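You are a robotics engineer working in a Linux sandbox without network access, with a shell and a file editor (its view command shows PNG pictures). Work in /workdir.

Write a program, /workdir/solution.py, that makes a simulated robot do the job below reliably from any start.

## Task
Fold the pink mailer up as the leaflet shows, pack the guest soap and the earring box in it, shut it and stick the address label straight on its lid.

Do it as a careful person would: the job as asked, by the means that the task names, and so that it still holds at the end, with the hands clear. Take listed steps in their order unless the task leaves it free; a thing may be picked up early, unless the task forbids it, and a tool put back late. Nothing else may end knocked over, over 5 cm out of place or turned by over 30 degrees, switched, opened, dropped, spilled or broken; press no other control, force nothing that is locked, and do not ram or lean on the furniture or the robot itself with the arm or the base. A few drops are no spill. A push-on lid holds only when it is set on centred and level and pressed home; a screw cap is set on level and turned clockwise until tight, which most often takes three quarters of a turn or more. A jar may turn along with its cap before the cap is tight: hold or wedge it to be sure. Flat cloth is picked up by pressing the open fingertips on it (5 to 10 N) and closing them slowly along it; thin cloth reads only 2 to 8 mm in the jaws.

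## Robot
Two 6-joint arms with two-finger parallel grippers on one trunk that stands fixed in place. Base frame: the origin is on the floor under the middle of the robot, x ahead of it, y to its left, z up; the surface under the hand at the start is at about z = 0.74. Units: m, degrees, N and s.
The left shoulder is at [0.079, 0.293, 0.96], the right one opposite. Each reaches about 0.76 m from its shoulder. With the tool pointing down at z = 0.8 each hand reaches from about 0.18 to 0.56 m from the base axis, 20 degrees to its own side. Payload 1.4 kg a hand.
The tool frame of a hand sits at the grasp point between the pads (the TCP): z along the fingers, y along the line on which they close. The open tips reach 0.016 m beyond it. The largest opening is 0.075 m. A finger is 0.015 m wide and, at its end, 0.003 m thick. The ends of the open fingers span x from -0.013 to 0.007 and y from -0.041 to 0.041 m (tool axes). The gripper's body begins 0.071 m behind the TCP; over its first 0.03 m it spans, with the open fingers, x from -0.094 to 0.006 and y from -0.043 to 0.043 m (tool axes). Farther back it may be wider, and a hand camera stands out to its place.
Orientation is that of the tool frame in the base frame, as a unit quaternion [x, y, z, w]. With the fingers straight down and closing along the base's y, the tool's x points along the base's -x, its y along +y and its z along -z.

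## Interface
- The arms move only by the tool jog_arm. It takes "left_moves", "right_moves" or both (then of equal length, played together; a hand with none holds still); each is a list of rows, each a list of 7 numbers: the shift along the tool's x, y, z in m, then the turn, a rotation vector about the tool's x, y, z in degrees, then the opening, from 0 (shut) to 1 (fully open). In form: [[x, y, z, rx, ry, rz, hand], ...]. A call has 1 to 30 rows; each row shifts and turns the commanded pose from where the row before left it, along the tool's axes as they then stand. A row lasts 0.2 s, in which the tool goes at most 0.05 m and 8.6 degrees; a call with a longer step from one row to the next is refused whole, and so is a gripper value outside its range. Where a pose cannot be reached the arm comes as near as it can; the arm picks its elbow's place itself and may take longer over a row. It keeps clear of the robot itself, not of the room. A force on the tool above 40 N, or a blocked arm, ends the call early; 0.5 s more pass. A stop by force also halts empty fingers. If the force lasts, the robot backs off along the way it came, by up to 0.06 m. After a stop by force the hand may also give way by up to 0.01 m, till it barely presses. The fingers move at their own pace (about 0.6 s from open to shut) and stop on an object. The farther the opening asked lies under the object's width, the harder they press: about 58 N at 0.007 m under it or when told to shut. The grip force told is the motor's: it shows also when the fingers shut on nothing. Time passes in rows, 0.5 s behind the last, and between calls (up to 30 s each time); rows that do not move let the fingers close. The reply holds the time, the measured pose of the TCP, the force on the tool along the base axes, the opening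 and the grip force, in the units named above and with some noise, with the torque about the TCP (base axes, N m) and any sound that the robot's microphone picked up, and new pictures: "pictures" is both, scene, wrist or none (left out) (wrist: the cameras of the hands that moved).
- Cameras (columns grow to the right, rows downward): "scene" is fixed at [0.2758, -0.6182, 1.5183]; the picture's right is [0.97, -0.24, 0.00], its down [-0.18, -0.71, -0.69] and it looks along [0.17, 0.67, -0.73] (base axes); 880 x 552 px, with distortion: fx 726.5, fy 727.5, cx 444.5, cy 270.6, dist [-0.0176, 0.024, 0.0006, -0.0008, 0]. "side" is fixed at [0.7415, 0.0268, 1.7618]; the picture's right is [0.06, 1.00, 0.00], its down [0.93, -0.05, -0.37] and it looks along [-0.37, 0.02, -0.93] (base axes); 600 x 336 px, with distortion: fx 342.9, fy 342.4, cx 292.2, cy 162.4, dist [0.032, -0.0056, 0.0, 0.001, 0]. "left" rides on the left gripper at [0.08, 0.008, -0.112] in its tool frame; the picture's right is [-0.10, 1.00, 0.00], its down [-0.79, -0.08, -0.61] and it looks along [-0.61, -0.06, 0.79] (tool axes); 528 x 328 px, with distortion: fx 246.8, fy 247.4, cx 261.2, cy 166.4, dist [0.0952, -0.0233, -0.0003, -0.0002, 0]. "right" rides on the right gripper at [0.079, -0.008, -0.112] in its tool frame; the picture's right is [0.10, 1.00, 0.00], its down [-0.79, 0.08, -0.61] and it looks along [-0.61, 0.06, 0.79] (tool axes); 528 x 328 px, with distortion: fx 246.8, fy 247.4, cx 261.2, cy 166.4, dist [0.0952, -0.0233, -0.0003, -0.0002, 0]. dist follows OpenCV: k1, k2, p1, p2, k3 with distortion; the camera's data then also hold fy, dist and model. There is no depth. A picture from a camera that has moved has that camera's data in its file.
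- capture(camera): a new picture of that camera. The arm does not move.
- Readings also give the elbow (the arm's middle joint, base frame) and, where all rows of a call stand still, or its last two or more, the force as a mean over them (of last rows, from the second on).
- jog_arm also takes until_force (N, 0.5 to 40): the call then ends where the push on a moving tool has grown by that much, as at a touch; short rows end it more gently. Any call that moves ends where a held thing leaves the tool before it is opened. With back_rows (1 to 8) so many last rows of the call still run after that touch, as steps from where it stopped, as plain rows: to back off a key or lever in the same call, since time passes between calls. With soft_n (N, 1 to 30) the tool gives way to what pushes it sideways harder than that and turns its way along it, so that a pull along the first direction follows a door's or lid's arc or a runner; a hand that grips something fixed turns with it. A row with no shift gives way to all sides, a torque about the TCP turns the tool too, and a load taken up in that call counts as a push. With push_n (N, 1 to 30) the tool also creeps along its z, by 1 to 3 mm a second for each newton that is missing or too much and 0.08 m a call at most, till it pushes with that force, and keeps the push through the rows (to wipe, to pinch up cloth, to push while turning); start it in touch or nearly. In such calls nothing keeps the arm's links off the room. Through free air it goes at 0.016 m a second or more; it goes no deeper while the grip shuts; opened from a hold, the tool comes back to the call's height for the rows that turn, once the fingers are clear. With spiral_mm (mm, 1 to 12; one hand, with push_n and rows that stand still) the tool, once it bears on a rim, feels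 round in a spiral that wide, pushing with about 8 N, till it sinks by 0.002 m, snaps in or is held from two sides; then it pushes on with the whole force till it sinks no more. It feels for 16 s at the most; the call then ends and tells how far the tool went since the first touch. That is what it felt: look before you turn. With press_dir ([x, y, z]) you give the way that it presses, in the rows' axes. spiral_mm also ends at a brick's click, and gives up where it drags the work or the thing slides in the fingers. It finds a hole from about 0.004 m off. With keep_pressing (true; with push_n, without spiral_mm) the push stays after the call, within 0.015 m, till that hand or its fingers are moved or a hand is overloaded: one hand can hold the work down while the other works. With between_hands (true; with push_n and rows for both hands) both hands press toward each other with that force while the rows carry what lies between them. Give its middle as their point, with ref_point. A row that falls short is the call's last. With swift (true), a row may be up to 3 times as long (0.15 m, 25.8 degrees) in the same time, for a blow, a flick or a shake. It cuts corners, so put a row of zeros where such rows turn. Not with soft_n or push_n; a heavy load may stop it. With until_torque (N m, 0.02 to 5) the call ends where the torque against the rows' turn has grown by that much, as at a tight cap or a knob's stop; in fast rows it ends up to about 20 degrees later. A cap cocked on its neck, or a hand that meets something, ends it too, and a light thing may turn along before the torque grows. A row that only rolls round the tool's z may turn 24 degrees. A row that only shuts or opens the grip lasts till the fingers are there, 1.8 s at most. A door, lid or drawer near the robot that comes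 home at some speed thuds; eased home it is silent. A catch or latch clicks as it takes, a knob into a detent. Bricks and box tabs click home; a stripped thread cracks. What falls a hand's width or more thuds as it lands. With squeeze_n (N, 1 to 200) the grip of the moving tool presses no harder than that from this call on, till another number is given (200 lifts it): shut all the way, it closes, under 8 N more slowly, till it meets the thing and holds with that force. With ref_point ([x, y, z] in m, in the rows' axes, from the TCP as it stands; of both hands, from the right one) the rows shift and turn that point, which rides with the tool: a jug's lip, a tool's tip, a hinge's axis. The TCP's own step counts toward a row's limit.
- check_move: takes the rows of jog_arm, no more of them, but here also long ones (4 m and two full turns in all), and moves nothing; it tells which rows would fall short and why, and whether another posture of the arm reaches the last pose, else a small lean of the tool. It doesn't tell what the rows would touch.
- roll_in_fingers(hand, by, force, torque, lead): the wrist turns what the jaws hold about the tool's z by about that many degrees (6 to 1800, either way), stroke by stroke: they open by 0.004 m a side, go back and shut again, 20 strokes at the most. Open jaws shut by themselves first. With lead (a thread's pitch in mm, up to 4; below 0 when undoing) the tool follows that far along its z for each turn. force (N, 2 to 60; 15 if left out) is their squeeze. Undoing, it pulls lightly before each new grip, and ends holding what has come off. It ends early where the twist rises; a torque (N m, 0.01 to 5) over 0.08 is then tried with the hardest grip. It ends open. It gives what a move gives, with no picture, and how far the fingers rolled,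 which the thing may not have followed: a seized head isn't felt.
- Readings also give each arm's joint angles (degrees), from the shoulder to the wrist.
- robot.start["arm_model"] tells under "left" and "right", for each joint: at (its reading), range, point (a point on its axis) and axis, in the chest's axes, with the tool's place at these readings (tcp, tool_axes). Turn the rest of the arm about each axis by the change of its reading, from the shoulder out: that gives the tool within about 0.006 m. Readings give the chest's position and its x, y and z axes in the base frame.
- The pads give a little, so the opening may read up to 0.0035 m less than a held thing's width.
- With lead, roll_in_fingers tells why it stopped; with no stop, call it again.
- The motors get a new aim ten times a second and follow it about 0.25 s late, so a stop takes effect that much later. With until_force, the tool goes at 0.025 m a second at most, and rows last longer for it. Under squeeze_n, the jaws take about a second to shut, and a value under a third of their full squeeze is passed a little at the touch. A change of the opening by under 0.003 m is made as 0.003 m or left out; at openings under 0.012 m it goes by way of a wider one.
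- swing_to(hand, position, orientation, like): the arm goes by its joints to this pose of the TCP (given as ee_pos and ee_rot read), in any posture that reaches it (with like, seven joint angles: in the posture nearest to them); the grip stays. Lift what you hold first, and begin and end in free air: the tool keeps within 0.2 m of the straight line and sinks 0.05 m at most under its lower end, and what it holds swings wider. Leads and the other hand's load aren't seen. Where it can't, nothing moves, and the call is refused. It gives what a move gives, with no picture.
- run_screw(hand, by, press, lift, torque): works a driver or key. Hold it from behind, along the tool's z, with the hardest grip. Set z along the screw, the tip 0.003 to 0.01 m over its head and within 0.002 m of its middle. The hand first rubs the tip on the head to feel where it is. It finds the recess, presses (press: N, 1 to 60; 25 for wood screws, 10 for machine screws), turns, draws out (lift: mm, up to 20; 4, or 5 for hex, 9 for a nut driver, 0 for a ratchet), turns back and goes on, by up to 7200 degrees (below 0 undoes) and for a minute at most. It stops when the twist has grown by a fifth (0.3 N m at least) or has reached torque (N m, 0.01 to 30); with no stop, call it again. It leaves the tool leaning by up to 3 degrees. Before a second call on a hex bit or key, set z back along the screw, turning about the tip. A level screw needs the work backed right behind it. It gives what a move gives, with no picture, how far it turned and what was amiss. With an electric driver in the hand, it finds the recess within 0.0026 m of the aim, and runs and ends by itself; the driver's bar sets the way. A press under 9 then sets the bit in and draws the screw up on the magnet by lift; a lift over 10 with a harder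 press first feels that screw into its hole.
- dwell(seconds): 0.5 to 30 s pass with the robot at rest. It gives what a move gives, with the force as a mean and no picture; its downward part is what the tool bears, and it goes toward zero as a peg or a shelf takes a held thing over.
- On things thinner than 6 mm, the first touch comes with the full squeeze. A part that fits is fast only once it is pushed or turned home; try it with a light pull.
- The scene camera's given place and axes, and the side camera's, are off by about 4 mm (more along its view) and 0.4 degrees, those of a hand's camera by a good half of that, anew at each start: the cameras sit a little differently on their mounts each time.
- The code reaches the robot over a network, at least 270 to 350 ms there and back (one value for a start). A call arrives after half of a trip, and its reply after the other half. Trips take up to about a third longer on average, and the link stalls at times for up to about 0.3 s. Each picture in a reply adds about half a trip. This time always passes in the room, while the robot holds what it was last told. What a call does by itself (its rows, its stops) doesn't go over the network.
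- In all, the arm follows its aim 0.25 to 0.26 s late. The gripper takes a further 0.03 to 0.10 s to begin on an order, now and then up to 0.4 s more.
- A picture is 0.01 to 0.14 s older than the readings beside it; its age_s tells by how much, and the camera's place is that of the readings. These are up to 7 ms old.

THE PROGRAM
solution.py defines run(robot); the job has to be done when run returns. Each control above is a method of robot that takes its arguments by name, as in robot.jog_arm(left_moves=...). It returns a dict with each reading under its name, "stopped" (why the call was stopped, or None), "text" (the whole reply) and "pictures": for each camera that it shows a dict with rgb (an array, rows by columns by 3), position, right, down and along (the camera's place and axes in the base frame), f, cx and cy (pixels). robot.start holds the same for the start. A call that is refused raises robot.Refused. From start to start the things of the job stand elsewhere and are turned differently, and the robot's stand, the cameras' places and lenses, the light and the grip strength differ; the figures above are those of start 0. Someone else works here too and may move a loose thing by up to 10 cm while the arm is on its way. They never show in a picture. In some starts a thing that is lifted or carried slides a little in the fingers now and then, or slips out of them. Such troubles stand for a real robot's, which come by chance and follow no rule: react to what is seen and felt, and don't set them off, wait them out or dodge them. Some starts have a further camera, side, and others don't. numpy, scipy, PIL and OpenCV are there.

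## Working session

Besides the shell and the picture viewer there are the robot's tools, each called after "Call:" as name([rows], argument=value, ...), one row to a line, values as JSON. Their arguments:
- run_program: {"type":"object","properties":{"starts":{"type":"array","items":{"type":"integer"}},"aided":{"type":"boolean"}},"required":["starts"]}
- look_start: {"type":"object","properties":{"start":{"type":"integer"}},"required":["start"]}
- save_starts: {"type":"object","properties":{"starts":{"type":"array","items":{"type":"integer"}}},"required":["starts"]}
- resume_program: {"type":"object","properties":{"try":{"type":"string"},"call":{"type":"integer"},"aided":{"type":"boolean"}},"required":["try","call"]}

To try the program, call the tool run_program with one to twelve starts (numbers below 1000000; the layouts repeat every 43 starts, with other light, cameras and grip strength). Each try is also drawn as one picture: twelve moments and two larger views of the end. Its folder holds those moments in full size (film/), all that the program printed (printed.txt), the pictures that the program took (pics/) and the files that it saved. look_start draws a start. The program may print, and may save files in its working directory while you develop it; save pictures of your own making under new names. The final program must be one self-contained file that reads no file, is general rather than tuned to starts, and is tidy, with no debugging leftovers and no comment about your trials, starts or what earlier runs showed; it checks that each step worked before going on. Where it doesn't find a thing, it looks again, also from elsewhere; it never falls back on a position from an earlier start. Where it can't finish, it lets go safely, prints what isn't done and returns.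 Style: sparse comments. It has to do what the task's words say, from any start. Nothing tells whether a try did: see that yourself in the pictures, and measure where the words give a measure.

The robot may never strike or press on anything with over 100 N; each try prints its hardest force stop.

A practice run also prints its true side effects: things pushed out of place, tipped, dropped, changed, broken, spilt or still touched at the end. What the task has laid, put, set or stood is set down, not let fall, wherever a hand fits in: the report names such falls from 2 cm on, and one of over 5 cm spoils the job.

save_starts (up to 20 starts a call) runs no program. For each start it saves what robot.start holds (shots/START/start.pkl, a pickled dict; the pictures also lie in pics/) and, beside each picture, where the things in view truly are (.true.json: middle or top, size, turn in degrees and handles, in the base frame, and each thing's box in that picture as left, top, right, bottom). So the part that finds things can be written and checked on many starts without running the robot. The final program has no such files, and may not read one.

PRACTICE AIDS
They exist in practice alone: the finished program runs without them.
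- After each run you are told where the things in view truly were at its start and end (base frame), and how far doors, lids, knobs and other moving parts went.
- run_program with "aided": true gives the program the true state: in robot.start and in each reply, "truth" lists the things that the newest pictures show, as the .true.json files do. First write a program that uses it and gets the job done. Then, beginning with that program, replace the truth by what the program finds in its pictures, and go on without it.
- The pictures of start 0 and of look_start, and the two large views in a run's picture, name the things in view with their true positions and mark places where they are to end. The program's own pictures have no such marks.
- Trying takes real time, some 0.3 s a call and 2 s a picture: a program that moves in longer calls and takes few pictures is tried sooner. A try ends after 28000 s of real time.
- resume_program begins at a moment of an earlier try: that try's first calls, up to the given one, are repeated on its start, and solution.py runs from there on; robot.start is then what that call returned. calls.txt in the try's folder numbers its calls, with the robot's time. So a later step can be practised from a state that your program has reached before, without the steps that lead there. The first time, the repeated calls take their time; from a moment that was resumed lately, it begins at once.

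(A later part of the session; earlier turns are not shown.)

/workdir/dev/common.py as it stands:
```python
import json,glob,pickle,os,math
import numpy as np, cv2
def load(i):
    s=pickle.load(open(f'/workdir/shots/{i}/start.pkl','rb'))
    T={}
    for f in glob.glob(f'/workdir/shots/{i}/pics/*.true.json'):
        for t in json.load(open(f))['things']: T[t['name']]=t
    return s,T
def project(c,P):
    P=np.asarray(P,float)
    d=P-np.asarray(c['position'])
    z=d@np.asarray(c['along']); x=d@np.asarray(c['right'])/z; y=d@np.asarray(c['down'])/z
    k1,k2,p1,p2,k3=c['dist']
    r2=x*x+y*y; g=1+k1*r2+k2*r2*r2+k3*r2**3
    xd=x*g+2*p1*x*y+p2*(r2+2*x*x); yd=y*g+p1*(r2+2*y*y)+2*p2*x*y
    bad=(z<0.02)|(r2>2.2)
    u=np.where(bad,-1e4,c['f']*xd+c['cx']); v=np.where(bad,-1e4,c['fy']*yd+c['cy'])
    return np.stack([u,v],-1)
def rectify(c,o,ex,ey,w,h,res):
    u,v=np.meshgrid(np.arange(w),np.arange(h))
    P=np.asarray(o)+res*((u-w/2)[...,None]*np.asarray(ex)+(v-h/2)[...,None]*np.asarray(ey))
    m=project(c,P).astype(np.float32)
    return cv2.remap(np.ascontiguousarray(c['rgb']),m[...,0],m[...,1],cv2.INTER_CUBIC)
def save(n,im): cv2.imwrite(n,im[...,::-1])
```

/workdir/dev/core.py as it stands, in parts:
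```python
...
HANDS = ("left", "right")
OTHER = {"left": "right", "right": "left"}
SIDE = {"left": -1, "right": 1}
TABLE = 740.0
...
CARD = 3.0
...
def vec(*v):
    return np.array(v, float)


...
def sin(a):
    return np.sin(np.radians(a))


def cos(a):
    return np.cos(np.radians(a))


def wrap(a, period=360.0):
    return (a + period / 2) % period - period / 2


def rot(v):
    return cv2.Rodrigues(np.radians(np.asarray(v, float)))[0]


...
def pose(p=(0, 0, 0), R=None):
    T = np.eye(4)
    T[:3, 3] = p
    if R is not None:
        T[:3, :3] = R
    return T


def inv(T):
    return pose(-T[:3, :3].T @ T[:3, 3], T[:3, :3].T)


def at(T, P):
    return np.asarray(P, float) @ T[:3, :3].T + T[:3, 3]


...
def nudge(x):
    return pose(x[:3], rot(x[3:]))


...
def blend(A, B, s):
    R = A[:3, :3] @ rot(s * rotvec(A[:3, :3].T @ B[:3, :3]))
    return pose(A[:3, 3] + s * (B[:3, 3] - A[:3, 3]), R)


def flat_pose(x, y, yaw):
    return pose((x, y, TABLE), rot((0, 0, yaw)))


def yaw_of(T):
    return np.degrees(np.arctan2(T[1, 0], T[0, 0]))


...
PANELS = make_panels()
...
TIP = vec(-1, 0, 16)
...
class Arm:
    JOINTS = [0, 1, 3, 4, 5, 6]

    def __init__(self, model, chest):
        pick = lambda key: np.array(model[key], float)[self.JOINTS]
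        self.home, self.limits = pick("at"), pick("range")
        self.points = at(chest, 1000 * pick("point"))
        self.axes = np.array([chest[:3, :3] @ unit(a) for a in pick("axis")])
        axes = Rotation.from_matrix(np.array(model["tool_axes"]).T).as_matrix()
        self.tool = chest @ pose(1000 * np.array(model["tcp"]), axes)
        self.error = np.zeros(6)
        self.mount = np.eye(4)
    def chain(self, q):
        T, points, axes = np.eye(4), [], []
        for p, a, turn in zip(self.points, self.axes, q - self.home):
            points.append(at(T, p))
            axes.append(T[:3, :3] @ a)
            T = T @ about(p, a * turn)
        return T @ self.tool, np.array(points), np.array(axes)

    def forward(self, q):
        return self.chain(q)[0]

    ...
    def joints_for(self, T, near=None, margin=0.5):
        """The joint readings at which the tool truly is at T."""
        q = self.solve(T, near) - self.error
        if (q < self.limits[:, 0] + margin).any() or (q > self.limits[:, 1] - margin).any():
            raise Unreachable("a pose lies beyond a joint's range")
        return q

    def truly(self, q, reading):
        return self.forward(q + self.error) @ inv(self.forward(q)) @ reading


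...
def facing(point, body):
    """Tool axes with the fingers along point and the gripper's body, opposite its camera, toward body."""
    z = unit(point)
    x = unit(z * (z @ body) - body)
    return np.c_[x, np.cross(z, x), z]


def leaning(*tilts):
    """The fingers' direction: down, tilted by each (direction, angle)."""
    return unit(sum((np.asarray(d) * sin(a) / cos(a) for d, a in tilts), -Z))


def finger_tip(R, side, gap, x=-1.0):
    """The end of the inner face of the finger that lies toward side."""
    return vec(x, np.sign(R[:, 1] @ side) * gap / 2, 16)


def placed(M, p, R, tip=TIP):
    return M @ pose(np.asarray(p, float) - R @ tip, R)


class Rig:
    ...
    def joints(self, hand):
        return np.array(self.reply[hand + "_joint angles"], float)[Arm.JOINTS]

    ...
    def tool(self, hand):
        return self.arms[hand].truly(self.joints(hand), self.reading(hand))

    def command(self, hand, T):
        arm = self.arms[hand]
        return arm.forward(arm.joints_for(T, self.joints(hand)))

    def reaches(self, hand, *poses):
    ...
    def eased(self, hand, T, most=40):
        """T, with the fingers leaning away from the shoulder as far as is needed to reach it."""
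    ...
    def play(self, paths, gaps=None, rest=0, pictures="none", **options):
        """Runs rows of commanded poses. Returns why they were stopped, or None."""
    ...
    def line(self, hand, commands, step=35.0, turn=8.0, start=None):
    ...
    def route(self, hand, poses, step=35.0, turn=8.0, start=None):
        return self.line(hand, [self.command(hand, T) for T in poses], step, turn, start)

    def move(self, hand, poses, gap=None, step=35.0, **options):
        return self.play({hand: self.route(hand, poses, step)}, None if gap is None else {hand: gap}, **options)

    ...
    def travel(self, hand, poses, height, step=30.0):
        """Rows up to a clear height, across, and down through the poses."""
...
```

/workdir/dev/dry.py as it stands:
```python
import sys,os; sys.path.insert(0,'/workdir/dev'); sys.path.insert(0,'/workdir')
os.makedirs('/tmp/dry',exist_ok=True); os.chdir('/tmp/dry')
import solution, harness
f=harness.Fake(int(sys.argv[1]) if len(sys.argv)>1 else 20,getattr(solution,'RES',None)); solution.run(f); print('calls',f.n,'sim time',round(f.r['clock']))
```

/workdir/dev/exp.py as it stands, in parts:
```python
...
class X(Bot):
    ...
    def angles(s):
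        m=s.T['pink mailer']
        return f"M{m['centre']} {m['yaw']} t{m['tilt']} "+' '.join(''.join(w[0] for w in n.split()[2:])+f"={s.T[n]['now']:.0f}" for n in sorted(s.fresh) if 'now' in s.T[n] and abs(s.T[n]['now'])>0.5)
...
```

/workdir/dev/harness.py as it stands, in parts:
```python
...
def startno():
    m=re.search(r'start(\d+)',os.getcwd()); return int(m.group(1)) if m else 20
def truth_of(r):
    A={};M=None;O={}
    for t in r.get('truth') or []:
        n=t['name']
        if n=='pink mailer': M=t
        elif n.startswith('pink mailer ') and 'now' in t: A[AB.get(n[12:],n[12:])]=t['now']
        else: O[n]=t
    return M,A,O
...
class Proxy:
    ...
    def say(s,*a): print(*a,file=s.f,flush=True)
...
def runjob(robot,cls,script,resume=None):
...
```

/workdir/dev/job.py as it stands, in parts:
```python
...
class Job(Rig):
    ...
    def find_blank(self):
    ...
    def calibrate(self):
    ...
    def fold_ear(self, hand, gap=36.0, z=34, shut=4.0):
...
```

```bash
cd /workdir && python3 - <<'E'
import re
s=open('dev/core.py').read()
s=s.replace('''    JOINTS = [0, 1, 3, 4, 5, 6]
''','''    JOINTS = [0, 1, 3, 4, 5, 6]
    STIFFNESS = vec(80, 70, 70, 25, 11, 10)
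''')
s=s.replace('''    def truly(self, q, reading):''','''    def strain(self, q, force, tip):
        """How far the soft joints' aim has to lead for the tool's tip to push with that force."""
        T, points, axes = self.chain(q + self.error)
        return np.degrees(np.cross(axes, at(T, tip) - points) @ force / 1000 / self.STIFFNESS)

    def truly(self, q, reading):''')
s=s.replace('''    def command(self, hand, T):
        arm = self.arms[hand]
        return arm.forward(arm.joints_for(T, self.joints(hand)))
''','''    def command(self, hand, T, force=(0, 0, 0), tip=TIP):
        arm = self.arms[hand]
        q = arm.joints_for(T, self.joints(hand))
        return arm.forward(q + arm.strain(q, force, tip))
''')
open('dev/core.py','w').write(s)
E
cat > solution.py <<'E'
import sys; sys.path.insert(0,'/workdir/dev')
from harness import *
from job import *
RES=None
def true_M(j):
    M,_,_=truth_of(j.reply)
    return None if M is None else flat_pose(1000*M['centre'][0],1000*M['centre'][1],M['yaw'])
def ident(j):
    rng=np.random.default_rng(startno())
    for p,lean,body in (((150,-30),[],(-.5,.8)),((130,-90),[(-X,30)],(-1,0)),((170,40),[(Y,25)],(-1,.2))):
        T={};paths={}
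        for h,s in SIDE.items():
            f=vec(s,1,1); R=facing(leaning(*lean)*f,vec(*body,0)*f); T[h]=j.eased(h,placed(j.M,vec(*p,3)*f,R)); paths[h]=j.travel(h,[pose(Z*50)@T[h]],TABLE+80)
        j.play(paths,{h:0 for h in HANDS})
        for k in range(5):
            d=rng.normal(size=6)*[12,12,8,4,4,4]*(0.3 if k%2 else 1)
            j.play({h:j.route(h,[pose(Z*50)@T[h]@nudge(d)],15) for h in HANDS})
        j.play({h:j.route(h,[pose(Z*8)@T[h]],15) for h in HANDS})
        for F in ((0,0,-6),(0,0,-14),(0,0,-24),(8,0,-24),(-8,0,-24),(0,8,-24),(0,-8,-24),(0,0,-12)):
            j.play({h:j.line(h,[j.command(h,T[h],vec(*F))],6) for h in HANDS})
def sync(j):
    if true_M(j) is not None:
        j.M=true_M(j)@j.bias; j.M[2,3]=j.z
def drag(j,h,goal,N=6):
    s=SIDE[h]; turn=wrap(yaw_of(goal)-yaw_of(j.M))
    R=facing(-Z,rot((0,0,-turn/2))@vec(-s*.7,.7,0)); 
    j.play({h:j.travel(h,[placed(j.M,(0,20,12),R)],TABLE+80),OTHER[h]:j.travel(OTHER[h],[j.eased(OTHER[h],placed(j.M,(-s*260,-40,160),facing(-Z,vec(s*.7,.7,0))))],TABLE+100)},{h:75})
    T=placed(j.M,(0,20,3),R)
    j.play({h:j.line(h,[j.command(h,T,-Z*N)],4)})
    goal[2,3]=j.M[2,3]; G=placed(goal,(0,20,3),R)
    j.play({h:j.line(h,[j.command(h,blend(T,G,u),-Z*N) for u in np.linspace(0,1,5)[1:]],12,5)})
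    j.move(h,[G],rest=1); j.move(h,[pose(Z*60)@G],step=20); sync(j)
def overfold(j,hand,name,along,length,body,pin,push=8,tilt=10,side_tilt=20,gap=36.0,force=20):
    _, point, axis, _ = PANELS[name]
    inward = np.cross(axis, Z); hinge = vec(*point, 0) + along * abs(axis)
    R = facing(leaning((inward, tilt), (body, side_tilt)), body); tip = finger_tip(R, -inward, gap,1)
    spot = lambda u, z: placed(j.M, hinge - u * inward + z * Z, R, tip)
    polar = lambda a, r: spot(r * cos(a), CARD / 2 + r * sin(a))
    o=OTHER[hand]; s=SIDE[o]
    Rp=facing(leaning((-s*X,25),(Y,15)),-s*X); P=j.eased(o,placed(j.M,(*pin,3.5),Rp))
    j.play({hand:j.travel(hand,[spot(length+7,25)],TABLE+90),o:j.travel(o,[pose(Z*8)@P],TABLE+90,25)},{hand:gap,o:0})
    j.play({o:j.line(o,[j.command(o,P,-Z*f) for f in (3,10,force)],6),hand:j.line(hand,[j.command(hand,spot(length+7,5)),j.command(hand,spot(length+7,0),-Z*6,tip)],8)})
    z0=at(inv(j.M)@j.tool(hand),tip)[2]; sync(j); j.robot.say('  z0',z0,at(inv(j.M)@j.tool(hand),tip))
    d=j.M[:3,:3]@inward
    c=lambda a,r,f,down=0:j.command(hand,pose(Z*z0)@spot(r*cos(a),r*sin(a)),f*(d*cos(a)-Z*sin(a))-Z*down,tip)
    path=[c(0,length+3,2,2),c(0,length,4,2),c(0,length,push,2),c(0,length,push,2),c(0,length,push,1)]
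    path+=[c(a,length,push*min(1,(75-a)/50)) for a in (3,7,12,18,25,32,40,48,56)]
    r=0.68*length
    j.play({hand:j.line(hand,path,12)},pictures='wrist')
    j.move(hand,[polar(66,.9*length),polar(78,.76*length),polar(92,r)]+[polar(a,r) for a in range(104,165,12)],step=12)
    j.play({hand:j.line(hand,[j.command(hand,pose(Z*z0)@spot(-r,7),-Z*4,tip)],4)},rest=1,pictures='wrist')
    j.move(hand,[polar(a,r) for a in range(160,60,-15)]+[polar(65,length+25)],step=15,pictures='wrist'); sync(j)
    j.angles[name]=90
def script(j):
    j.find_blank(); j.calibrate()
    if startno()>=43: return ident(j)
    j.z=j.M[2,3]; j.bias=inv(true_M(j))@j.M if true_M(j) is not None else np.eye(4)
    x=j.M[0,3]; drag(j,'left',flat_pose(np.clip(390,x-50,x+50),10,-90))
    overfold(j,'left','left back ear',76,49,Y,(70,80))
    overfold(j,'left','front',-35,60.5,X,(25,120))
    j.fold_ear('left')
def run(robot): runjob(robot,Job,script,RES)
E
for s in 20 18 38 4 0; do python3 dev/dry.py $s; done; mkdir -p /tmp/start63 && sed 's#/tmp/dry#/tmp/start63#g' dev/dry.py > /tmp/d63.py && python3 /tmp/d63.py 20
```

```text
call 8 clearance (59, 'j4', 'body', 0)
call 9 clearance (44, 'j4', 'body', 3)
call 10 clearance (20, 'j4', 'body', 0)
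call 16 clearance (40, 'body', 'body', 9)
call 18 clearance (53, 'tip', 'body', 9)
call 19 clearance (26, 'body', 'j4', 10)
call 20 clearance (27, 'body', 'j4', 0)
call 21 clearance (27, 'body', 'j4', 2)
calls 26 sim time 82
call 16 clearance (35, 'body', 'body', 6)
call 18 clearance (52, 'finger', 'body', 8)
call 19 clearance (27, 'body', 'j4', 10)
call 20 clearance (22, 'finger', 'body', 8)
call 21 clearance (25, 'finger', 'body', 0)
calls 26 sim time 79
calls 4 sim time 13
calls 1 sim time 3
call 1 clearance (59, 'j4', 'body', 3)
calls 1 sim time 3
calls 49 sim time 117Traceback (most recent call last):
  File "/workdir/dev/harness.py", line 76, in runjob
    try: script(j)
         ~~~~~~^^^
  File "/workdir/solution.py", line 58, in script
    x=j.M[0,3]; drag(j,'left',flat_pose(np.clip(390,x-50,x+50),10,-90))
                ~~~~^^^^^^^^^^^^^^^^^^^^^^^^^^^^^^^^^^^^^^^^^^^^^^^^^^^
  File "/workdir/solution.py", line 27, in drag
    j.play({h:j.travel(h,[placed(j.M,(0,20,12),R)],TABLE+80),OTHER[h]:j.travel(OTHER[h],[j.eased(OTHER[h],placed(j.M,(-s*260,-40,160),facing(-Z,vec(s*.7,.7,0))))],TABLE+100)},{h:75})
              ~~~~~~~~^^^^^^^^^^^^^^^^^^^^^^^^^^^^^^^^^^^^^^
  File "/workdir/dev/core.py", line 580, in travel
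    return path + self.route(hand, rest, step, start=path[-1])
                  ~~~~~~~~~~^^^^^^^^^^^^^^^^^^^^^^^^^^^^^^^^^^
  File "/workdir/dev/core.py", line 550, in route
    return self.line(hand, [self.command(hand, T) for T in poses], step, turn, start)
                            ~~~~~~~~~~~~^^^^^^^^^
  File "/workdir/dev/core.py", line 481, in command
    q = arm.joints_for(T, self.joints(hand))
  File "/workdir/dev/core.py", line 316, in joints_for
    q = self.solve(T, near) - self.error
        ~~~~~~~~~~^^^^^^^^^
  File "/workdir/dev/core.py", line 312, in solve
    raise Unreachable("a pose is out of reach")
core.Unreachable: a pose is out of reach
Traceback (most recent call last):
  File "/workdir/dev/harness.py", line 76, in runjob
    try: script(j)
         ~~~~~~^^^
  File "/workdir/solution.py", line 55, in script
    j.find_blank(); j.calibrate()
                    ~~~~~~~~~~~^^
  File "/workdir/dev/job.py", line 52, in calibrate
    paths[h] = self.travel(h, [self.eased(h, placed(self.M, p * flip, R))], TABLE + 100)
                               ~~~~~~~~~~^^^^^^^^^^^^^^^^^^^^^^^^^^^^^^^^
  File "/workdir/dev/core.py", line 498, in eased
    raise Unreachable("a place is out of reach")
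core.Unreachable: a place is out of reach
Traceback (most recent call last):
  File "/workdir/dev/harness.py", line 76, in runjob
    try: script(j)
         ~~~~~~^^^
  File "/workdir/solution.py", line 55, in script
    j.find_blank(); j.calibrate()
                    ~~~~~~~~~~~^^
  File "/workdir/dev/job.py", line 52, in calibrate
    paths[h] = self.travel(h, [self.eased(h, placed(self.M, p * flip, R))], TABLE + 100)
                               ~~~~~~~~~~^^^^^^^^^^^^^^^^^^^^^^^^^^^^^^^^
  File "/workdir/dev/core.py", line 498, in eased
    raise Unreachable("a place is out of reach")
core.Unreachable: a place is out of reach
```

```bash
cd /workdir && python3 - <<'E'
s=open('dev/job.py').read()
s=s.replace("placed(self.M, p * flip, R))], TABLE + 100)","placed(flat_pose(*self.M[:2, 3], -90), p * flip, R))], TABLE + 100)")
open('dev/job.py','w').write(s)
s=open('solution.py').read()
s=s.replace("leaning((-s*X,25),(Y,15))","leaning((-s*X,32),(Y,12))").replace("(70,80))","(80,80))").replace("(25,120)","(35,125)")
s=s.replace("R=facing(-Z,rot((0,0,-turn/2))@vec(-s*.7,.7,0)); ","R=facing(-Z,rot((0,0,-turn/2))@vec(-s*.7,.7,0)); R=j.M[:3,:3].T@j.eased(h,placed(j.M,(0,20,3),R))[:3,:3]")
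s=s.replace("vec(s*.7,.7,0)","vec(-s*.7,.7,0)")
open('solution.py','w').write(s)
E
for s in 20 18 38 4 0 6; do echo == $s; python3 dev/dry.py $s 2>&1 | tail -8; done
```

```text
== 20
call 20 clearance (55, 'finger', 'body', 8)
call 21 clearance (57, 'finger', 'body', 0)
calls 26 sim time 86
== 18
call 16 clearance (59, 'body', 'body', 7)
call 19 clearance (50, 'finger', 'body', 10)
call 20 clearance (45, 'finger', 'body', 8)
call 21 clearance (47, 'finger', 'body', 0)
calls 26 sim time 83
== 38
call 16 clearance (59, 'body', 'body', 7)
call 19 clearance (51, 'finger', 'body', 10)
call 20 clearance (44, 'finger', 'body', 10)
call 21 clearance (47, 'finger', 'body', 0)
calls 26 sim time 86
== 4
calls 26 sim time 87
== 0
call 16 clearance (52, 'body', 'body', 7)
call 19 clearance (31, 'finger', 'body', 11)
call 20 clearance (27, 'finger', 'body', 8)
call 21 clearance (29, 'finger', 'body', 0)
calls 26 sim time 83
== 6
call 16 clearance (51, 'j4', 'fore', 12)
call 17 clearance (53, 'j4', 'fore', 0)
call 18 clearance (49, 'body', 'fore', 16)
call 19 clearance (43, 'body', 'fore', 11)
call 20 clearance (43, 'body', 'fore', 0)
call 21 clearance (43, 'body', 'fore', 2)
calls 26 sim time 87
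```

Call:
run_program(starts=[20,18,38,0,63,61], aided=true)

```text
start 20: the program ran to its end; ended at 79 s after 26 calls; force stops 2, the hardest at 44 N; side effects: order mailer back is still touched; picture: runs/019_start20/film.png
truly, at the start (base frame, m): pink mailer middle [0.438, 0.045, 0.741], turned -86.0 degrees; guest soap middle [0.679, 0.22, 0.749], turned 51.0 degrees; pink mailer inside top [0.442, 0.046, 0.743], turned -86.0 degrees; earring box middle [0.375, 0.306, 0.749], turned -77.0 degrees; address label middle [0.61, -0.24, 0.815], turned -64.0 degrees; pink mailer right front ear middle [0.365, -0.073, 0.741], turned to -0.0 degrees (shut 90.0, open 0.0); pink mailer front wall middle [0.356, 0.04, 0.741], turned to 0.0 degrees (shut 90.0, open 0.0); pink mailer left front ear middle [0.349, 0.152, 0.741], turned to -0.0 degrees (shut 90.0, open 0.0); pink mailer left inner wall middle [0.424, 0.236, 0.741], turned to -0.0 degrees (shut 90.0, open 0.0); pink mailer left wall top middle [0.426, 0.203, 0.741], turned to -0.0 degrees (shut 90.0, open 0.0); pink mailer left outer wall middle [0.429, 0.169, 0.741], turned to -0.0 degrees (shut 90.0, open 0.0); pink mailer right outer wall middle [0.446, -0.078, 0.741], turned to -0.0 degrees (shut 90.0, open 0.0); pink mailer right wall top middle [0.449, -0.112, 0.741], turned to -0.0 degrees (shut 90.0, open 0.0); pink mailer right inner wall middle [0.451, -0.145, 0.741], turned to -0.0 degrees (shut 90.0, open 0.0); pink mailer left back ear middle [0.51, 0.163, 0.741], turned to 0.0 degrees (shut 90.0, open 0.0); pink mailer right back ear middle [0.526, -0.061, 0.741], turned to 0.0 degrees (shut 90.0, open 0.0)
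truly, at the end (base frame, m): pink mailer middle [0.408, 0.012, 0.742], turned -82.0 degrees; guest soap middle [0.679, 0.22, 0.749], turned 51.0 degrees; pink mailer inside top [0.412, 0.012, 0.743], turned -82.0 degrees; earring box middle [0.375, 0.306, 0.749], turned -77.0 degrees; address label middle [0.61, -0.24, 0.815], turned -64.0 degrees; pink mailer back wall middle [0.49, 0.023, 0.741], turned to -0.0 degrees (shut 90.0, open 0.0); pink mailer right back ear middle [0.504, -0.088, 0.742], turned to 0.2 degrees (shut 90.0, open 0.0); pink mailer lid middle [0.569, 0.034, 0.741], turned to 0.0 degrees (shut 90.0, open 0.0); pink mailer right lid wing middle [0.584, -0.069, 0.742], turned to 0.2 degrees (shut 90.0, open 0.0); pink mailer left outer wall middle [0.391, 0.134, 0.742], turned to -0.0 degrees (shut 90.0, open 0.0); pink mailer left front ear middle [0.313, 0.112, 0.742], turned to 0.0 degrees (shut 90.0, open 0.0); pink mailer left wall top middle [0.386, 0.168, 0.742], turned to 0.0 degrees (shut 90.0, open 0.0); pink mailer left inner wall middle [0.381, 0.201, 0.742], turned to 0.0 degrees (shut 90.0, open 0.0); pink mailer right outer wall middle [0.426, -0.111, 0.742], turned to 0.0 degrees (shut 90.0, open 0.0); pink mailer right wall top middle [0.43, -0.145, 0.742], turned to -0.0 degrees (shut 90.0, open 0.0); pink mailer tuck flap middle [0.645, 0.045, 0.742], turned to 0.0 degrees (shut 90.0, open 0.0)
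truly, parts that move: pink mailer right front ear turns from 90 (shut) to 0 (open) degrees: -0 at the start, -0 to -0 on the way, 0 at the end; pink mailer front wall turns from 90 (shut) to 0 (open) degrees: 0 at the start, 0 to 0.1 on the way, 0 at the end; pink mailer left front ear turns from 90 (shut) to 0 (open) degrees: -0 at the start, -0 to -0 on the way, 0 at the end; pink mailer left inner wall turns from 90 (shut) to 0 (open) degrees: -0 at the start, -0 to -0 on the way, 0 at the end; pink mailer left wall top turns from 90 (shut) to 0 (open) degrees: -0 at the start, -0 to -0 on the way, 0 at the end; pink mailer left outer wall turns from 90 (shut) to 0 (open) degrees: -0 at the start, -0 to 0.1 on the way, -0 at the end; pink mailer right outer wall turns from 90 (shut) to 0 (open) degrees: -0 at the start, -0 to -0 on the way, 0 at the end; pink mailer right wall top turns from 90 (shut) to 0 (open) degrees: -0 at the start, -0 to -0 on the way, -0 at the end

start 18: the program ran to its end; ended at 78 s after 26 calls; force stops 2, the hardest at 56 N; side effects: order mailer back is still touched; picture: runs/019_start18/film.png
truly, at the start (base frame, m): pink mailer middle [0.361, -0.016, 0.741], turned -96.0 degrees; guest soap middle [0.591, 0.206, 0.749], turned 6.0 degrees; pink mailer inside top [0.365, -0.017, 0.743], turned -96.0 degrees; earring box middle [0.331, 0.255, 0.749], turned -107.0 degrees; address label middle [0.414, -0.447, 0.815], turned -123.0 degrees; pink mailer right outer wall middle [0.348, -0.14, 0.741], turned to -0.0 degrees (shut 90.0, open 0.0); pink mailer left front ear middle [0.293, 0.104, 0.741], turned to -0.0 degrees (shut 90.0, open 0.0); pink mailer right front ear middle [0.269, -0.12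, 0.741], turned to -0.0 degrees (shut 90.0, open 0.0); pink mailer right wall top middle [0.344, -0.173, 0.741], turned to -0.0 degrees (shut 90.0, open 0.0); pink mailer left outer wall middle [0.374, 0.107, 0.741], turned to -0.0 degrees (shut 90.0, open 0.0); pink mailer right inner wall middle [0.341, -0.206, 0.741], turned to -0.0 degrees (shut 90.0, open 0.0); pink mailer left wall top middle [0.378, 0.141, 0.741], turned to -0.0 degrees (shut 90.0, open 0.0); pink mailer front wall middle [0.28, -0.008, 0.741], turned to 0.0 degrees (shut 90.0, open 0.0); pink mailer left inner wall middle [0.381, 0.174, 0.741], turned to -0.0 degrees (shut 90.0, open 0.0); pink mailer right back ear middle [0.429, -0.137, 0.741], turned to 0.0 degrees (shut 90.0, open 0.0); pink mailer left back ear middle [0.453, 0.087, 0.741], turned to 0.0 degrees (shut 90.0, open 0.0)
truly, at the end (base frame, m): pink mailer middle [0.377, 0.004, 0.742], turned -93.0 degrees; guest soap middle [0.591, 0.206, 0.749], turned 6.0 degrees; pink mailer inside top [0.381, 0.004, 0.743], turned -93.0 degrees; earring box middle [0.315, 0.257, 0.749], turned -132.0 degrees; address label middle [0.414, -0.447, 0.815], turned -123.0 degrees; pink mailer back wall middle [0.46, 0.0, 0.741], turned to -0.0 degrees (shut 90.0, open 0.0); pink mailer right back ear middle [0.452, -0.113, 0.742], turned to 0.5 degrees (shut 90.0, open 0.0); pink mailer lid middle [0.54, -0.004, 0.741], turned to 0.0 degrees (shut 90.0, open 0.0); pink mailer right lid wing middle [0.534, -0.109, 0.742], turned to 0.2 degrees (shut 90.0, open 0.0); pink mailer left front ear middle [0.303, 0.12, 0.742], turned to 0.0 degrees (shut 90.0, open 0.0); pink mailer left outer wall middle [0.384, 0.128, 0.742], turned to -0.0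 degrees (shut 90.0, open 0.0); pink mailer left wall top middle [0.385, 0.161, 0.742], turned to -0.0 degrees (shut 90.0, open 0.0); pink mailer left inner wall middle [0.387, 0.194, 0.742], turned to 0.0 degrees (shut 90.0, open 0.0); pink mailer right outer wall middle [0.371, -0.12, 0.741], turned to 0.0 degrees (shut 90.0, open 0.0); pink mailer tuck flap middle [0.616, -0.008, 0.742], turned to 0.0 degrees (shut 90.0, open 0.0); pink mailer right wall top middle [0.369, -0.154, 0.741], turned to 0.0 degrees (shut 90.0, open 0.0)
truly, parts that move: pink mailer right outer wall turns from 90 (shut) to 0 (open) degrees: -0 at the start, -0 to 0.1 on the way, 0 at the end; pink mailer left front ear turns from 90 (shut) to 0 (open) degrees: -0 at the start, -0 to -0 on the way, 0 at the end; pink mailer right front ear turns from 90 (shut) to 0 (open) degrees: -0 at the start, -0 to 0.1 on the way, 0 at the end; pink mailer right wall top turns from 90 (shut) to 0 (open) degrees: -0 at the start, -0 to -0 on the way, 0 at the end; pink mailer left outer wall turns from 90 (shut) to 0 (open) degrees: -0 at the start, -0 to -0 on the way, -0 at the end; pink mailer right inner wall turns from 90 (shut) to 0 (open) degrees: -0 at the start, -0 to -0 on the way, -0 at the end; pink mailer left wall top turns from 90 (shut) to 0 (open) degrees: -0 at the start, -0 to -0 on the way, -0 at the end; pink mailer front wall turns from 90 (shut) to 0 (open) degrees: 0 at the start, -0.1 to 0 on the way, 0 at the end

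start 38: the program ran to its end; ended at 78 s after 26 calls; force stops 2, the hardest at 48 N; side effects: order mailer back is still touched; picture: runs/019_start38/film.png
truly, at the start (base frame, m): pink mailer middle [0.406, -0.068, 0.741], turned -104.0 degrees; guest soap middle [0.48, 0.338, 0.749], turned 26.0 degrees; pink mailer inside top [0.41, -0.069, 0.743], turned -104.0 degrees; earring box middle [0.352, 0.186, 0.749], turned -13.0 degrees; address label middle [0.466, -0.411, 0.815], turned -104.0 degrees; pink mailer right outer wall middle [0.375, -0.188, 0.741], turned to -0.0 degrees (shut 90.0, open 0.0); pink mailer right wall top middle [0.367, -0.221, 0.741], turned to -0.0 degrees (shut 90.0, open 0.0); pink mailer right front ear middle [0.3, -0.157, 0.741], turned to -0.0 degrees (shut 90.0, open 0.0); pink mailer right inner wall middle [0.359, -0.253, 0.741], turned to -0.0 degrees (shut 90.0, open 0.0); pink mailer right back ear middle [0.456, -0.197, 0.741], turned to 0.0 degrees (shut 90.0, open 0.0); pink mailer left inner wall middle [0.454, 0.117, 0.741], turned to -0.0 degrees (shut 90.0, open 0.0); pink mailer left front ear middle [0.357, 0.061, 0.741], turned to -0.0 degrees (shut 90.0, open 0.0); pink mailer front wall middle [0.327, -0.048, 0.741], turned to 0.0 degrees (shut 90.0, open 0.0); pink mailer left wall top middle [0.446, 0.085, 0.741], turned to -0.0 degrees (shut 90.0, open 0.0); pink mailer back wall middle [0.486, -0.089, 0.741], turned to -0.0 degrees (shut 90.0, open 0.0); pink mailer left outer wall middle [0.437, 0.052, 0.741], turned to -0.0 degrees (shut 90.0, open 0.0)
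truly, at the end (base frame, m): pink mailer middle [0.417, -0.033, 0.742], turned -98.0 degrees; guest soap middle [0.48, 0.338, 0.749], turned 26.0 degrees; pink mailer inside top [0.421, -0.033, 0.743], turned -98.0 degrees; earring box middle [0.348, 0.185, 0.749], turned -13.0 degrees; address label middle [0.466, -0.411, 0.815], turned -104.0 degrees; pink mailer back wall middle [0.498, -0.044, 0.741], turned to -0.0 degrees (shut 90.0, open 0.0); pink mailer right back ear middle [0.48, -0.156, 0.742], turned to 0.6 degrees (shut 90.0, open 0.0); pink mailer right lid wing middle [0.563, -0.159, 0.742], turned to 0.2 degrees (shut 90.0, open 0.0); pink mailer lid middle [0.578, -0.056, 0.742], turned to 0.6 degrees (shut 90.0, open 0.0); pink mailer left outer wall middle [0.435, 0.09, 0.742], turned to -0.0 degrees (shut 90.0, open 0.0); pink mailer left front ear middle [0.354, 0.09, 0.742], turned to 0.0 degrees (shut 90.0, open 0.0); pink mailer left wall top middle [0.44, 0.124, 0.742], turned to -0.0 degrees (shut 90.0, open 0.0); pink mailer left inner wall middle [0.445, 0.156, 0.742], turned to 0.0 degrees (shut 90.0, open 0.0); pink mailer right outer wall middle [0.399, -0.155, 0.742], turned to 0.1 degrees (shut 90.0, open 0.0); pink mailer tuck flap middle [0.654, -0.067, 0.743], turned to -0.0 degrees (shut 90.0, open 0.0); pink mailer right wall top middle [0.394, -0.189, 0.742], turned to -0.0 degrees (shut 90.0, open 0.0)
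truly, parts that move: pink mailer right outer wall turns from 90 (shut) to 0 (open) degrees: -0 at the start, -0 to 0.1 on the way, 0.1 at the end; pink mailer right wall top turns from 90 (shut) to 0 (open) degrees: -0 at the start, -0 to -0 on the way, -0 at the end; pink mailer right front ear turns from 90 (shut) to 0 (open) degrees: -0 at the start, -0 to -0 on the way, 0 at the end; pink mailer right inner wall turns from 90 (shut) to 0 (open) degrees: -0 at the start, -0 to -0 on the way, 0 at the end; pink mailer right back ear turns from 90 (shut) to 0 (open) degrees: 0 at the start, 0 to 0.6 on the way, 0.6 at the end; pink mailer left inner wall turns from 90 (shut) to 0 (open) degrees: -0 at the start, -0 to -0 on the way, 0 at the end; pink mailer left front ear turns from 90 (shut) to 0 (open) degrees: -0 at the start, -0 to -0 on the way, 0 at the end; pink mailer front wall turns from 90 (shut) to 0 (open) degrees: 0 at the start, 0 to 1.1 on the way, 1 at the end

start 0: the program ran to its end; ended at 78 s after 26 calls; force stops 3, the hardest at 45 N; side effects: order label feed is still touched; order mailer back is still touched; order mailer lid is still touched; picture: runs/019_start0/film.png
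truly, at the start (base frame, m): pink mailer middle [0.386, -0.06, 0.741], turned -70.0 degrees; guest soap middle [0.367, 0.275, 0.749], turned 19.0 degrees; pink mailer inside top [0.39, -0.059, 0.743], turned -70.0 degrees; earring box middle [0.305, 0.379, 0.749], turned 116.0 degrees; address label middle [0.536, -0.235, 0.815], turned -65.0 degrees; pink mailer left inner wall middle [0.319, 0.119, 0.741], turned to -0.0 degrees (shut 90.0, open 0.0); pink mailer left wall top middle [0.331, 0.088, 0.741], turned to -0.0 degrees (shut 90.0, open 0.0); pink mailer left outer wall middle [0.343, 0.056, 0.741], turned to -0.0 degrees (shut 90.0, open 0.0); pink mailer left back ear middle [0.422, 0.073, 0.741], turned to 0.0 degrees (shut 90.0, open 0.0); pink mailer front wall middle [0.309, -0.089, 0.741], turned to 0.0 degrees (shut 90.0, open 0.0); pink mailer left front ear middle [0.271, 0.017, 0.741], turned to -0.0 degrees (shut 90.0, open 0.0); pink mailer left lid wing middle [0.502, 0.094, 0.741], turned to 0.0 degrees (shut 90.0, open 0.0); pink mailer right front ear middle [0.35, -0.194, 0.741], turned to -0.0 degrees (shut 90.0, open 0.0); pink mailer back wall middle [0.463, -0.032, 0.741], turned to -0.0 degrees (shut 90.0, open 0.0); pink mailer right outer wall middle [0.429, -0.176, 0.741], turned to -0.0 degrees (shut 90.0, open 0.0); pink mailer lid middle [0.538, -0.004, 0.741], turned to -0.0 degrees (shut 90.0, open 0.0)
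truly, at the end (base frame, m): pink mailer middle [0.398, -0.041, 0.742], turned -71.0 degrees; guest soap middle [0.367, 0.275, 0.749], turned 19.0 degrees; pink mailer inside top [0.402, -0.04, 0.743], turned -71.0 degrees; earring box middle [0.305, 0.379, 0.749], turned 116.0 degrees; address label middle [0.536, -0.235, 0.815], turned -65.0 degrees; pink mailer back wall middle [0.476, -0.014, 0.742], turned to -0.0 degrees (shut 90.0, open 0.0); pink mailer right back ear middle [0.511, -0.121, 0.742], turned to 0.1 degrees (shut 90.0, open 0.0); pink mailer lid middle [0.552, 0.012, 0.742], turned to 0.0 degrees (shut 90.0, open 0.0); pink mailer right lid wing middle [0.586, -0.086, 0.742], turned to 1.3 degrees (shut 90.0, open 0.0); pink mailer left outer wall middle [0.357, 0.076, 0.742], turned to -0.0 degrees (shut 90.0, open 0.0); pink mailer left front ear middle [0.285, 0.039, 0.742], turned to 0.0 degrees (shut 90.0, open 0.0); pink mailer left wall top middle [0.346, 0.108, 0.742], turned to 0.0 degrees (shut 90.0, open 0.0); pink mailer left inner wall middle [0.336, 0.139, 0.742], turned to 0.0 degrees (shut 90.0, open 0.0); pink mailer right outer wall middle [0.439, -0.158, 0.742], turned to 0.7 degrees (shut 90.0, open 0.0); pink mailer tuck flap middle [0.624, 0.037, 0.742], turned to 0.0 degrees (shut 90.0, open 0.0); pink mailer left back ear middle [0.437, 0.091, 0.744], turned to 7.1 degrees (shut 90.0, open 0.0)
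truly, parts that move: pink mailer left inner wall turns from 90 (shut) to 0 (open) degrees: -0 at the start, -0 to -0 on the way, 0 at the end; pink mailer left wall top turns from 90 (shut) to 0 (open) degrees: -0 at the start, -0 to -0 on the way, 0 at the end; pink mailer left outer wall turns from 90 (shut) to 0 (open) degrees: -0 at the start, -0 to -0 on the way, -0 at the end; pink mailer left back ear turns from 90 (shut) to 0 (open) degrees: 0 at the start, 0 to 14.9 on the way, 7.1 at the end; pink mailer front wall turns from 90 (shut) to 0 (open) degrees: 0 at the start, 0 to 0 on the way, 0 at the end; pink mailer left front ear turns from 90 (shut) to 0 (open) degrees: -0 at the start, -0 to -0 on the way, 0 at the end; pink mailer left lid wing turns from 90 (shut) to 0 (open) degrees: 0 at the start, 0 to 0 on the way, 0 at the end; pink mailer right front ear turns from 90 (shut) to 0 (open) degrees: -0 at the start, -0 to -0 on the way, 0 at the end

start 63: the program ran to its end; ended at 100 s after 49 calls; force stops 23, the hardest at 52 N; side effects: order mailer right inner is still touched; order mailer left inner is still touched; picture: runs/019_start63/film.png
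truly, at the start (base frame, m): pink mailer middle [0.438, 0.045, 0.741], turned -86.0 degrees; guest soap middle [0.679, 0.219, 0.749], turned 51.0 degrees; pink mailer inside top [0.442, 0.046, 0.743], turned -86.0 degrees; earring box middle [0.375, 0.306, 0.749], turned -77.0 degrees; address label middle [0.61, -0.24, 0.815], turned -64.0 degrees; pink mailer left front ear middle [0.349, 0.152, 0.741], turned to -0.0 degrees (shut 90.0, open 0.0); pink mailer left outer wall middle [0.429, 0.169, 0.741], turned to -0.0 degrees (shut 90.0, open 0.0); pink mailer left wall top middle [0.426, 0.203, 0.741], turned to -0.0 degrees (shut 90.0, open 0.0); pink mailer left inner wall middle [0.424, 0.236, 0.741], turned to -0.0 degrees (shut 90.0, open 0.0); pink mailer front wall middle [0.356, 0.039, 0.741], turned to 0.0 degrees (shut 90.0, open 0.0); pink mailer left back ear middle [0.51, 0.163, 0.741], turned to 0.0 degrees (shut 90.0, open 0.0); pink mailer right front ear middle [0.365, -0.073, 0.741], turned to -0.0 degrees (shut 90.0, open 0.0); pink mailer back wall middle [0.52, 0.051, 0.741], turned to -0.0 degrees (shut 90.0, open 0.0); pink mailer right outer wall middle [0.446, -0.078, 0.741], turned to -0.0 degrees (shut 90.0, open 0.0); pink mailer right wall top middle [0.449, -0.112, 0.741], turned to -0.0 degrees (shut 90.0, open 0.0); pink mailer left lid wing middle [0.592, 0.161, 0.741], turned to 0.0 degrees (shut 90.0, open 0.0)
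truly, at the end (base frame, m): pink mailer middle [0.446, 0.044, 0.742], turned -85.0 degrees; guest soap middle [0.679, 0.219, 0.749], turned 51.0 degrees; pink mailer inside top [0.45, 0.044, 0.743], turned -85.0 degrees; earring box middle [0.375, 0.306, 0.749], turned -77.0 degrees; address label middle [0.61, -0.24, 0.815], turned -64.0 degrees; pink mailer right wall top middle [0.461, -0.113, 0.742], turned to -0.4 degrees (shut 90.0, open 0.0); pink mailer right inner wall middle [0.464, -0.146, 0.741], turned to 0.4 degrees (shut 90.0, open 0.0); pink mailer left inner wall middle [0.428, 0.234, 0.741], turned to 0.4 degrees (shut 90.0, open 0.0); pink mailer left wall top middle [0.431, 0.201, 0.741], turned to -0.4 degrees (shut 90.0, open 0.0); pink mailer right outer wall middle [0.458, -0.08, 0.742], turned to 0.0 degrees (shut 90.0, open 0.0); pink mailer left outer wall middle [0.434, 0.167, 0.742], turned to 0.0 degrees (shut 90.0, open 0.0); pink mailer left back ear middle [0.515, 0.164, 0.742], turned to 0.0 degrees (shut 90.0, open 0.0); pink mailer right back ear middle [0.537, -0.06, 0.742], turned to 0.0 degrees (shut 90.0, open 0.0); pink mailer right front ear middle [0.376, -0.076, 0.742], turned to 0.0 degrees (shut 90.0, open 0.0); pink mailer left front ear middle [0.355, 0.148, 0.742], turned to 0.0 degrees (shut 90.0, open 0.0); pink mailer left lid wing middle [0.598, 0.163, 0.742], turned to 0.0 degrees (shut 90.0, open 0.0)
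truly, parts that move: pink mailer left front ear turns from 90 (shut) to 0 (open) degrees: -0 at the start, -0.3 to -0 on the way, 0 at the end; pink mailer left outer wall turns from 90 (shut) to 0 (open) degrees: -0 at the start, -0 to -0 on the way, 0 at the end; pink mailer left wall top turns from 90 (shut) to 0 (open) degrees: -0 at the start, -0.5 to 1.1 on the way, -0.4 at the end; pink mailer left inner wall turns from 90 (shut) to 0 (open) degrees: -0 at the start, -0 to 0.6 on the way, 0.4 at the end; pink mailer front wall turns from 90 (shut) to 0 (open) degrees: 0 at the start, -0.2 to 0 on the way, -0.2 at the end; pink mailer left back ear turns from 90 (shut) to 0 (open) degrees: 0 at the start, 0 to 0 on the way, 0 at the end; pink mailer right front ear turns from 90 (shut) to 0 (open) degrees: -0 at the start, -0 to -0 on the way, 0 at the end; pink mailer back wall turns from 90 (shut) to 0 (open) degrees: -0 at the start, -0 to -0 on the way, -0 at the end

start 61: the program ran to its end; ended at 93 s after 49 calls; force stops 22, the hardest at 61 N; side effects: order mailer right inner is still touched; order mailer left inner is still touched; picture: runs/019_start61/film.png
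truly, at the start (base frame, m): pink mailer middle [0.361, -0.016, 0.741], turned -96.0 degrees; guest soap middle [0.591, 0.206, 0.749], turned 6.0 degrees; pink mailer inside top [0.365, -0.017, 0.743], turned -96.0 degrees; earring box middle [0.331, 0.255, 0.749], turned -107.0 degrees; address label middle [0.414, -0.447, 0.815], turned -123.0 degrees; pink mailer left inner wall middle [0.381, 0.174, 0.741], turned to -0.0 degrees (shut 90.0, open 0.0); pink mailer right outer wall middle [0.348, -0.14, 0.741], turned to -0.0 degrees (shut 90.0, open 0.0); pink mailer left wall top middle [0.378, 0.141, 0.741], turned to -0.0 degrees (shut 90.0, open 0.0); pink mailer right front ear middle [0.269, -0.12, 0.741], turned to -0.0 degrees (shut 90.0, open 0.0); pink mailer right wall top middle [0.344, -0.173, 0.741], turned to -0.0 degrees (shut 90.0, open 0.0); pink mailer left outer wall middle [0.374, 0.107, 0.741], turned to -0.0 degrees (shut 90.0, open 0.0); pink mailer right inner wall middle [0.341, -0.206, 0.741], turned to -0.0 degrees (shut 90.0, open 0.0); pink mailer left front ear middle [0.293, 0.104, 0.741], turned to -0.0 degrees (shut 90.0, open 0.0); pink mailer right back ear middle [0.429, -0.137, 0.741], turned to 0.0 degrees (shut 90.0, open 0.0); pink mailer front wall middle [0.28, -0.008, 0.741], turned to 0.0 degrees (shut 90.0, open 0.0); pink mailer left back ear middle [0.453, 0.087, 0.741], turned to 0.0 degrees (shut 90.0, open 0.0)
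truly, at the end (base frame, m): pink mailer middle [0.366, -0.017, 0.742], turned -96.0 degrees; guest soap middle [0.591, 0.206, 0.749], turned 6.0 degrees; pink mailer inside top [0.37, -0.017, 0.743], turned -96.0 degrees; earring box middle [0.331, 0.255, 0.749], turned -107.0 degrees; address label middle [0.414, -0.447, 0.815], turned -123.0 degrees; pink mailer left inner wall middle [0.388, 0.173, 0.741], turned to 0.5 degrees (shut 90.0, open 0.0); pink mailer left wall top middle [0.384, 0.14, 0.742], turned to -0.5 degrees (shut 90.0, open 0.0); pink mailer right wall top middle [0.348, -0.174, 0.742], turned to -0.6 degrees (shut 90.0, open 0.0); pink mailer right inner wall middle [0.345, -0.206, 0.741], turned to 0.6 degrees (shut 90.0, open 0.0); pink mailer left outer wall middle [0.38, 0.106, 0.742], turned to 0.0 degrees (shut 90.0, open 0.0); pink mailer right outer wall middle [0.352, -0.14, 0.742], turned to 0.0 degrees (shut 90.0, open 0.0); pink mailer right back ear middle [0.434, -0.138, 0.742], turned to 0.0 degrees (shut 90.0, open 0.0); pink mailer left back ear middle [0.459, 0.086, 0.742], turned to 0.0 degrees (shut 90.0, open 0.0); pink mailer left front ear middle [0.299, 0.104, 0.742], turned to 0.0 degrees (shut 90.0, open 0.0); pink mailer right front ear middle [0.274, -0.12, 0.742], turned to 0.0 degrees (shut 90.0, open 0.0); pink mailer right lid wing middle [0.516, -0.139, 0.742], turned to -0.0 degrees (shut 90.0, open 0.0)
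truly, parts that move: pink mailer left inner wall turns from 90 (shut) to 0 (open) degrees: -0 at the start, -0 to 0.6 on the way, 0.5 at the end; pink mailer right outer wall turns from 90 (shut) to 0 (open) degrees: -0 at the start, -0 to -0 on the way, 0 at the end; pink mailer left wall top turns from 90 (shut) to 0 (open) degrees: -0 at the start, -0.6 to 0.9 on the way, -0.5 at the end; pink mailer right front ear turns from 90 (shut) to 0 (open) degrees: -0 at the start, -0.4 to -0 on the way, 0 at the end; pink mailer right wall top turns from 90 (shut) to 0 (open) degrees: -0 at the start, -0.6 to 0.9 on the way, -0.6 at the end; pink mailer left outer wall turns from 90 (shut) to 0 (open) degrees: -0 at the start, -0.1 to -0 on the way, 0 at the end; pink mailer right inner wall turns from 90 (shut) to 0 (open) degrees: -0 at the start, -0 to 0.6 on the way, 0.6 at the end; pink mailer left front ear turns from 90 (shut) to 0 (open) degrees: -0 at the start, -0 to -0 on the way, 0 at the end
```

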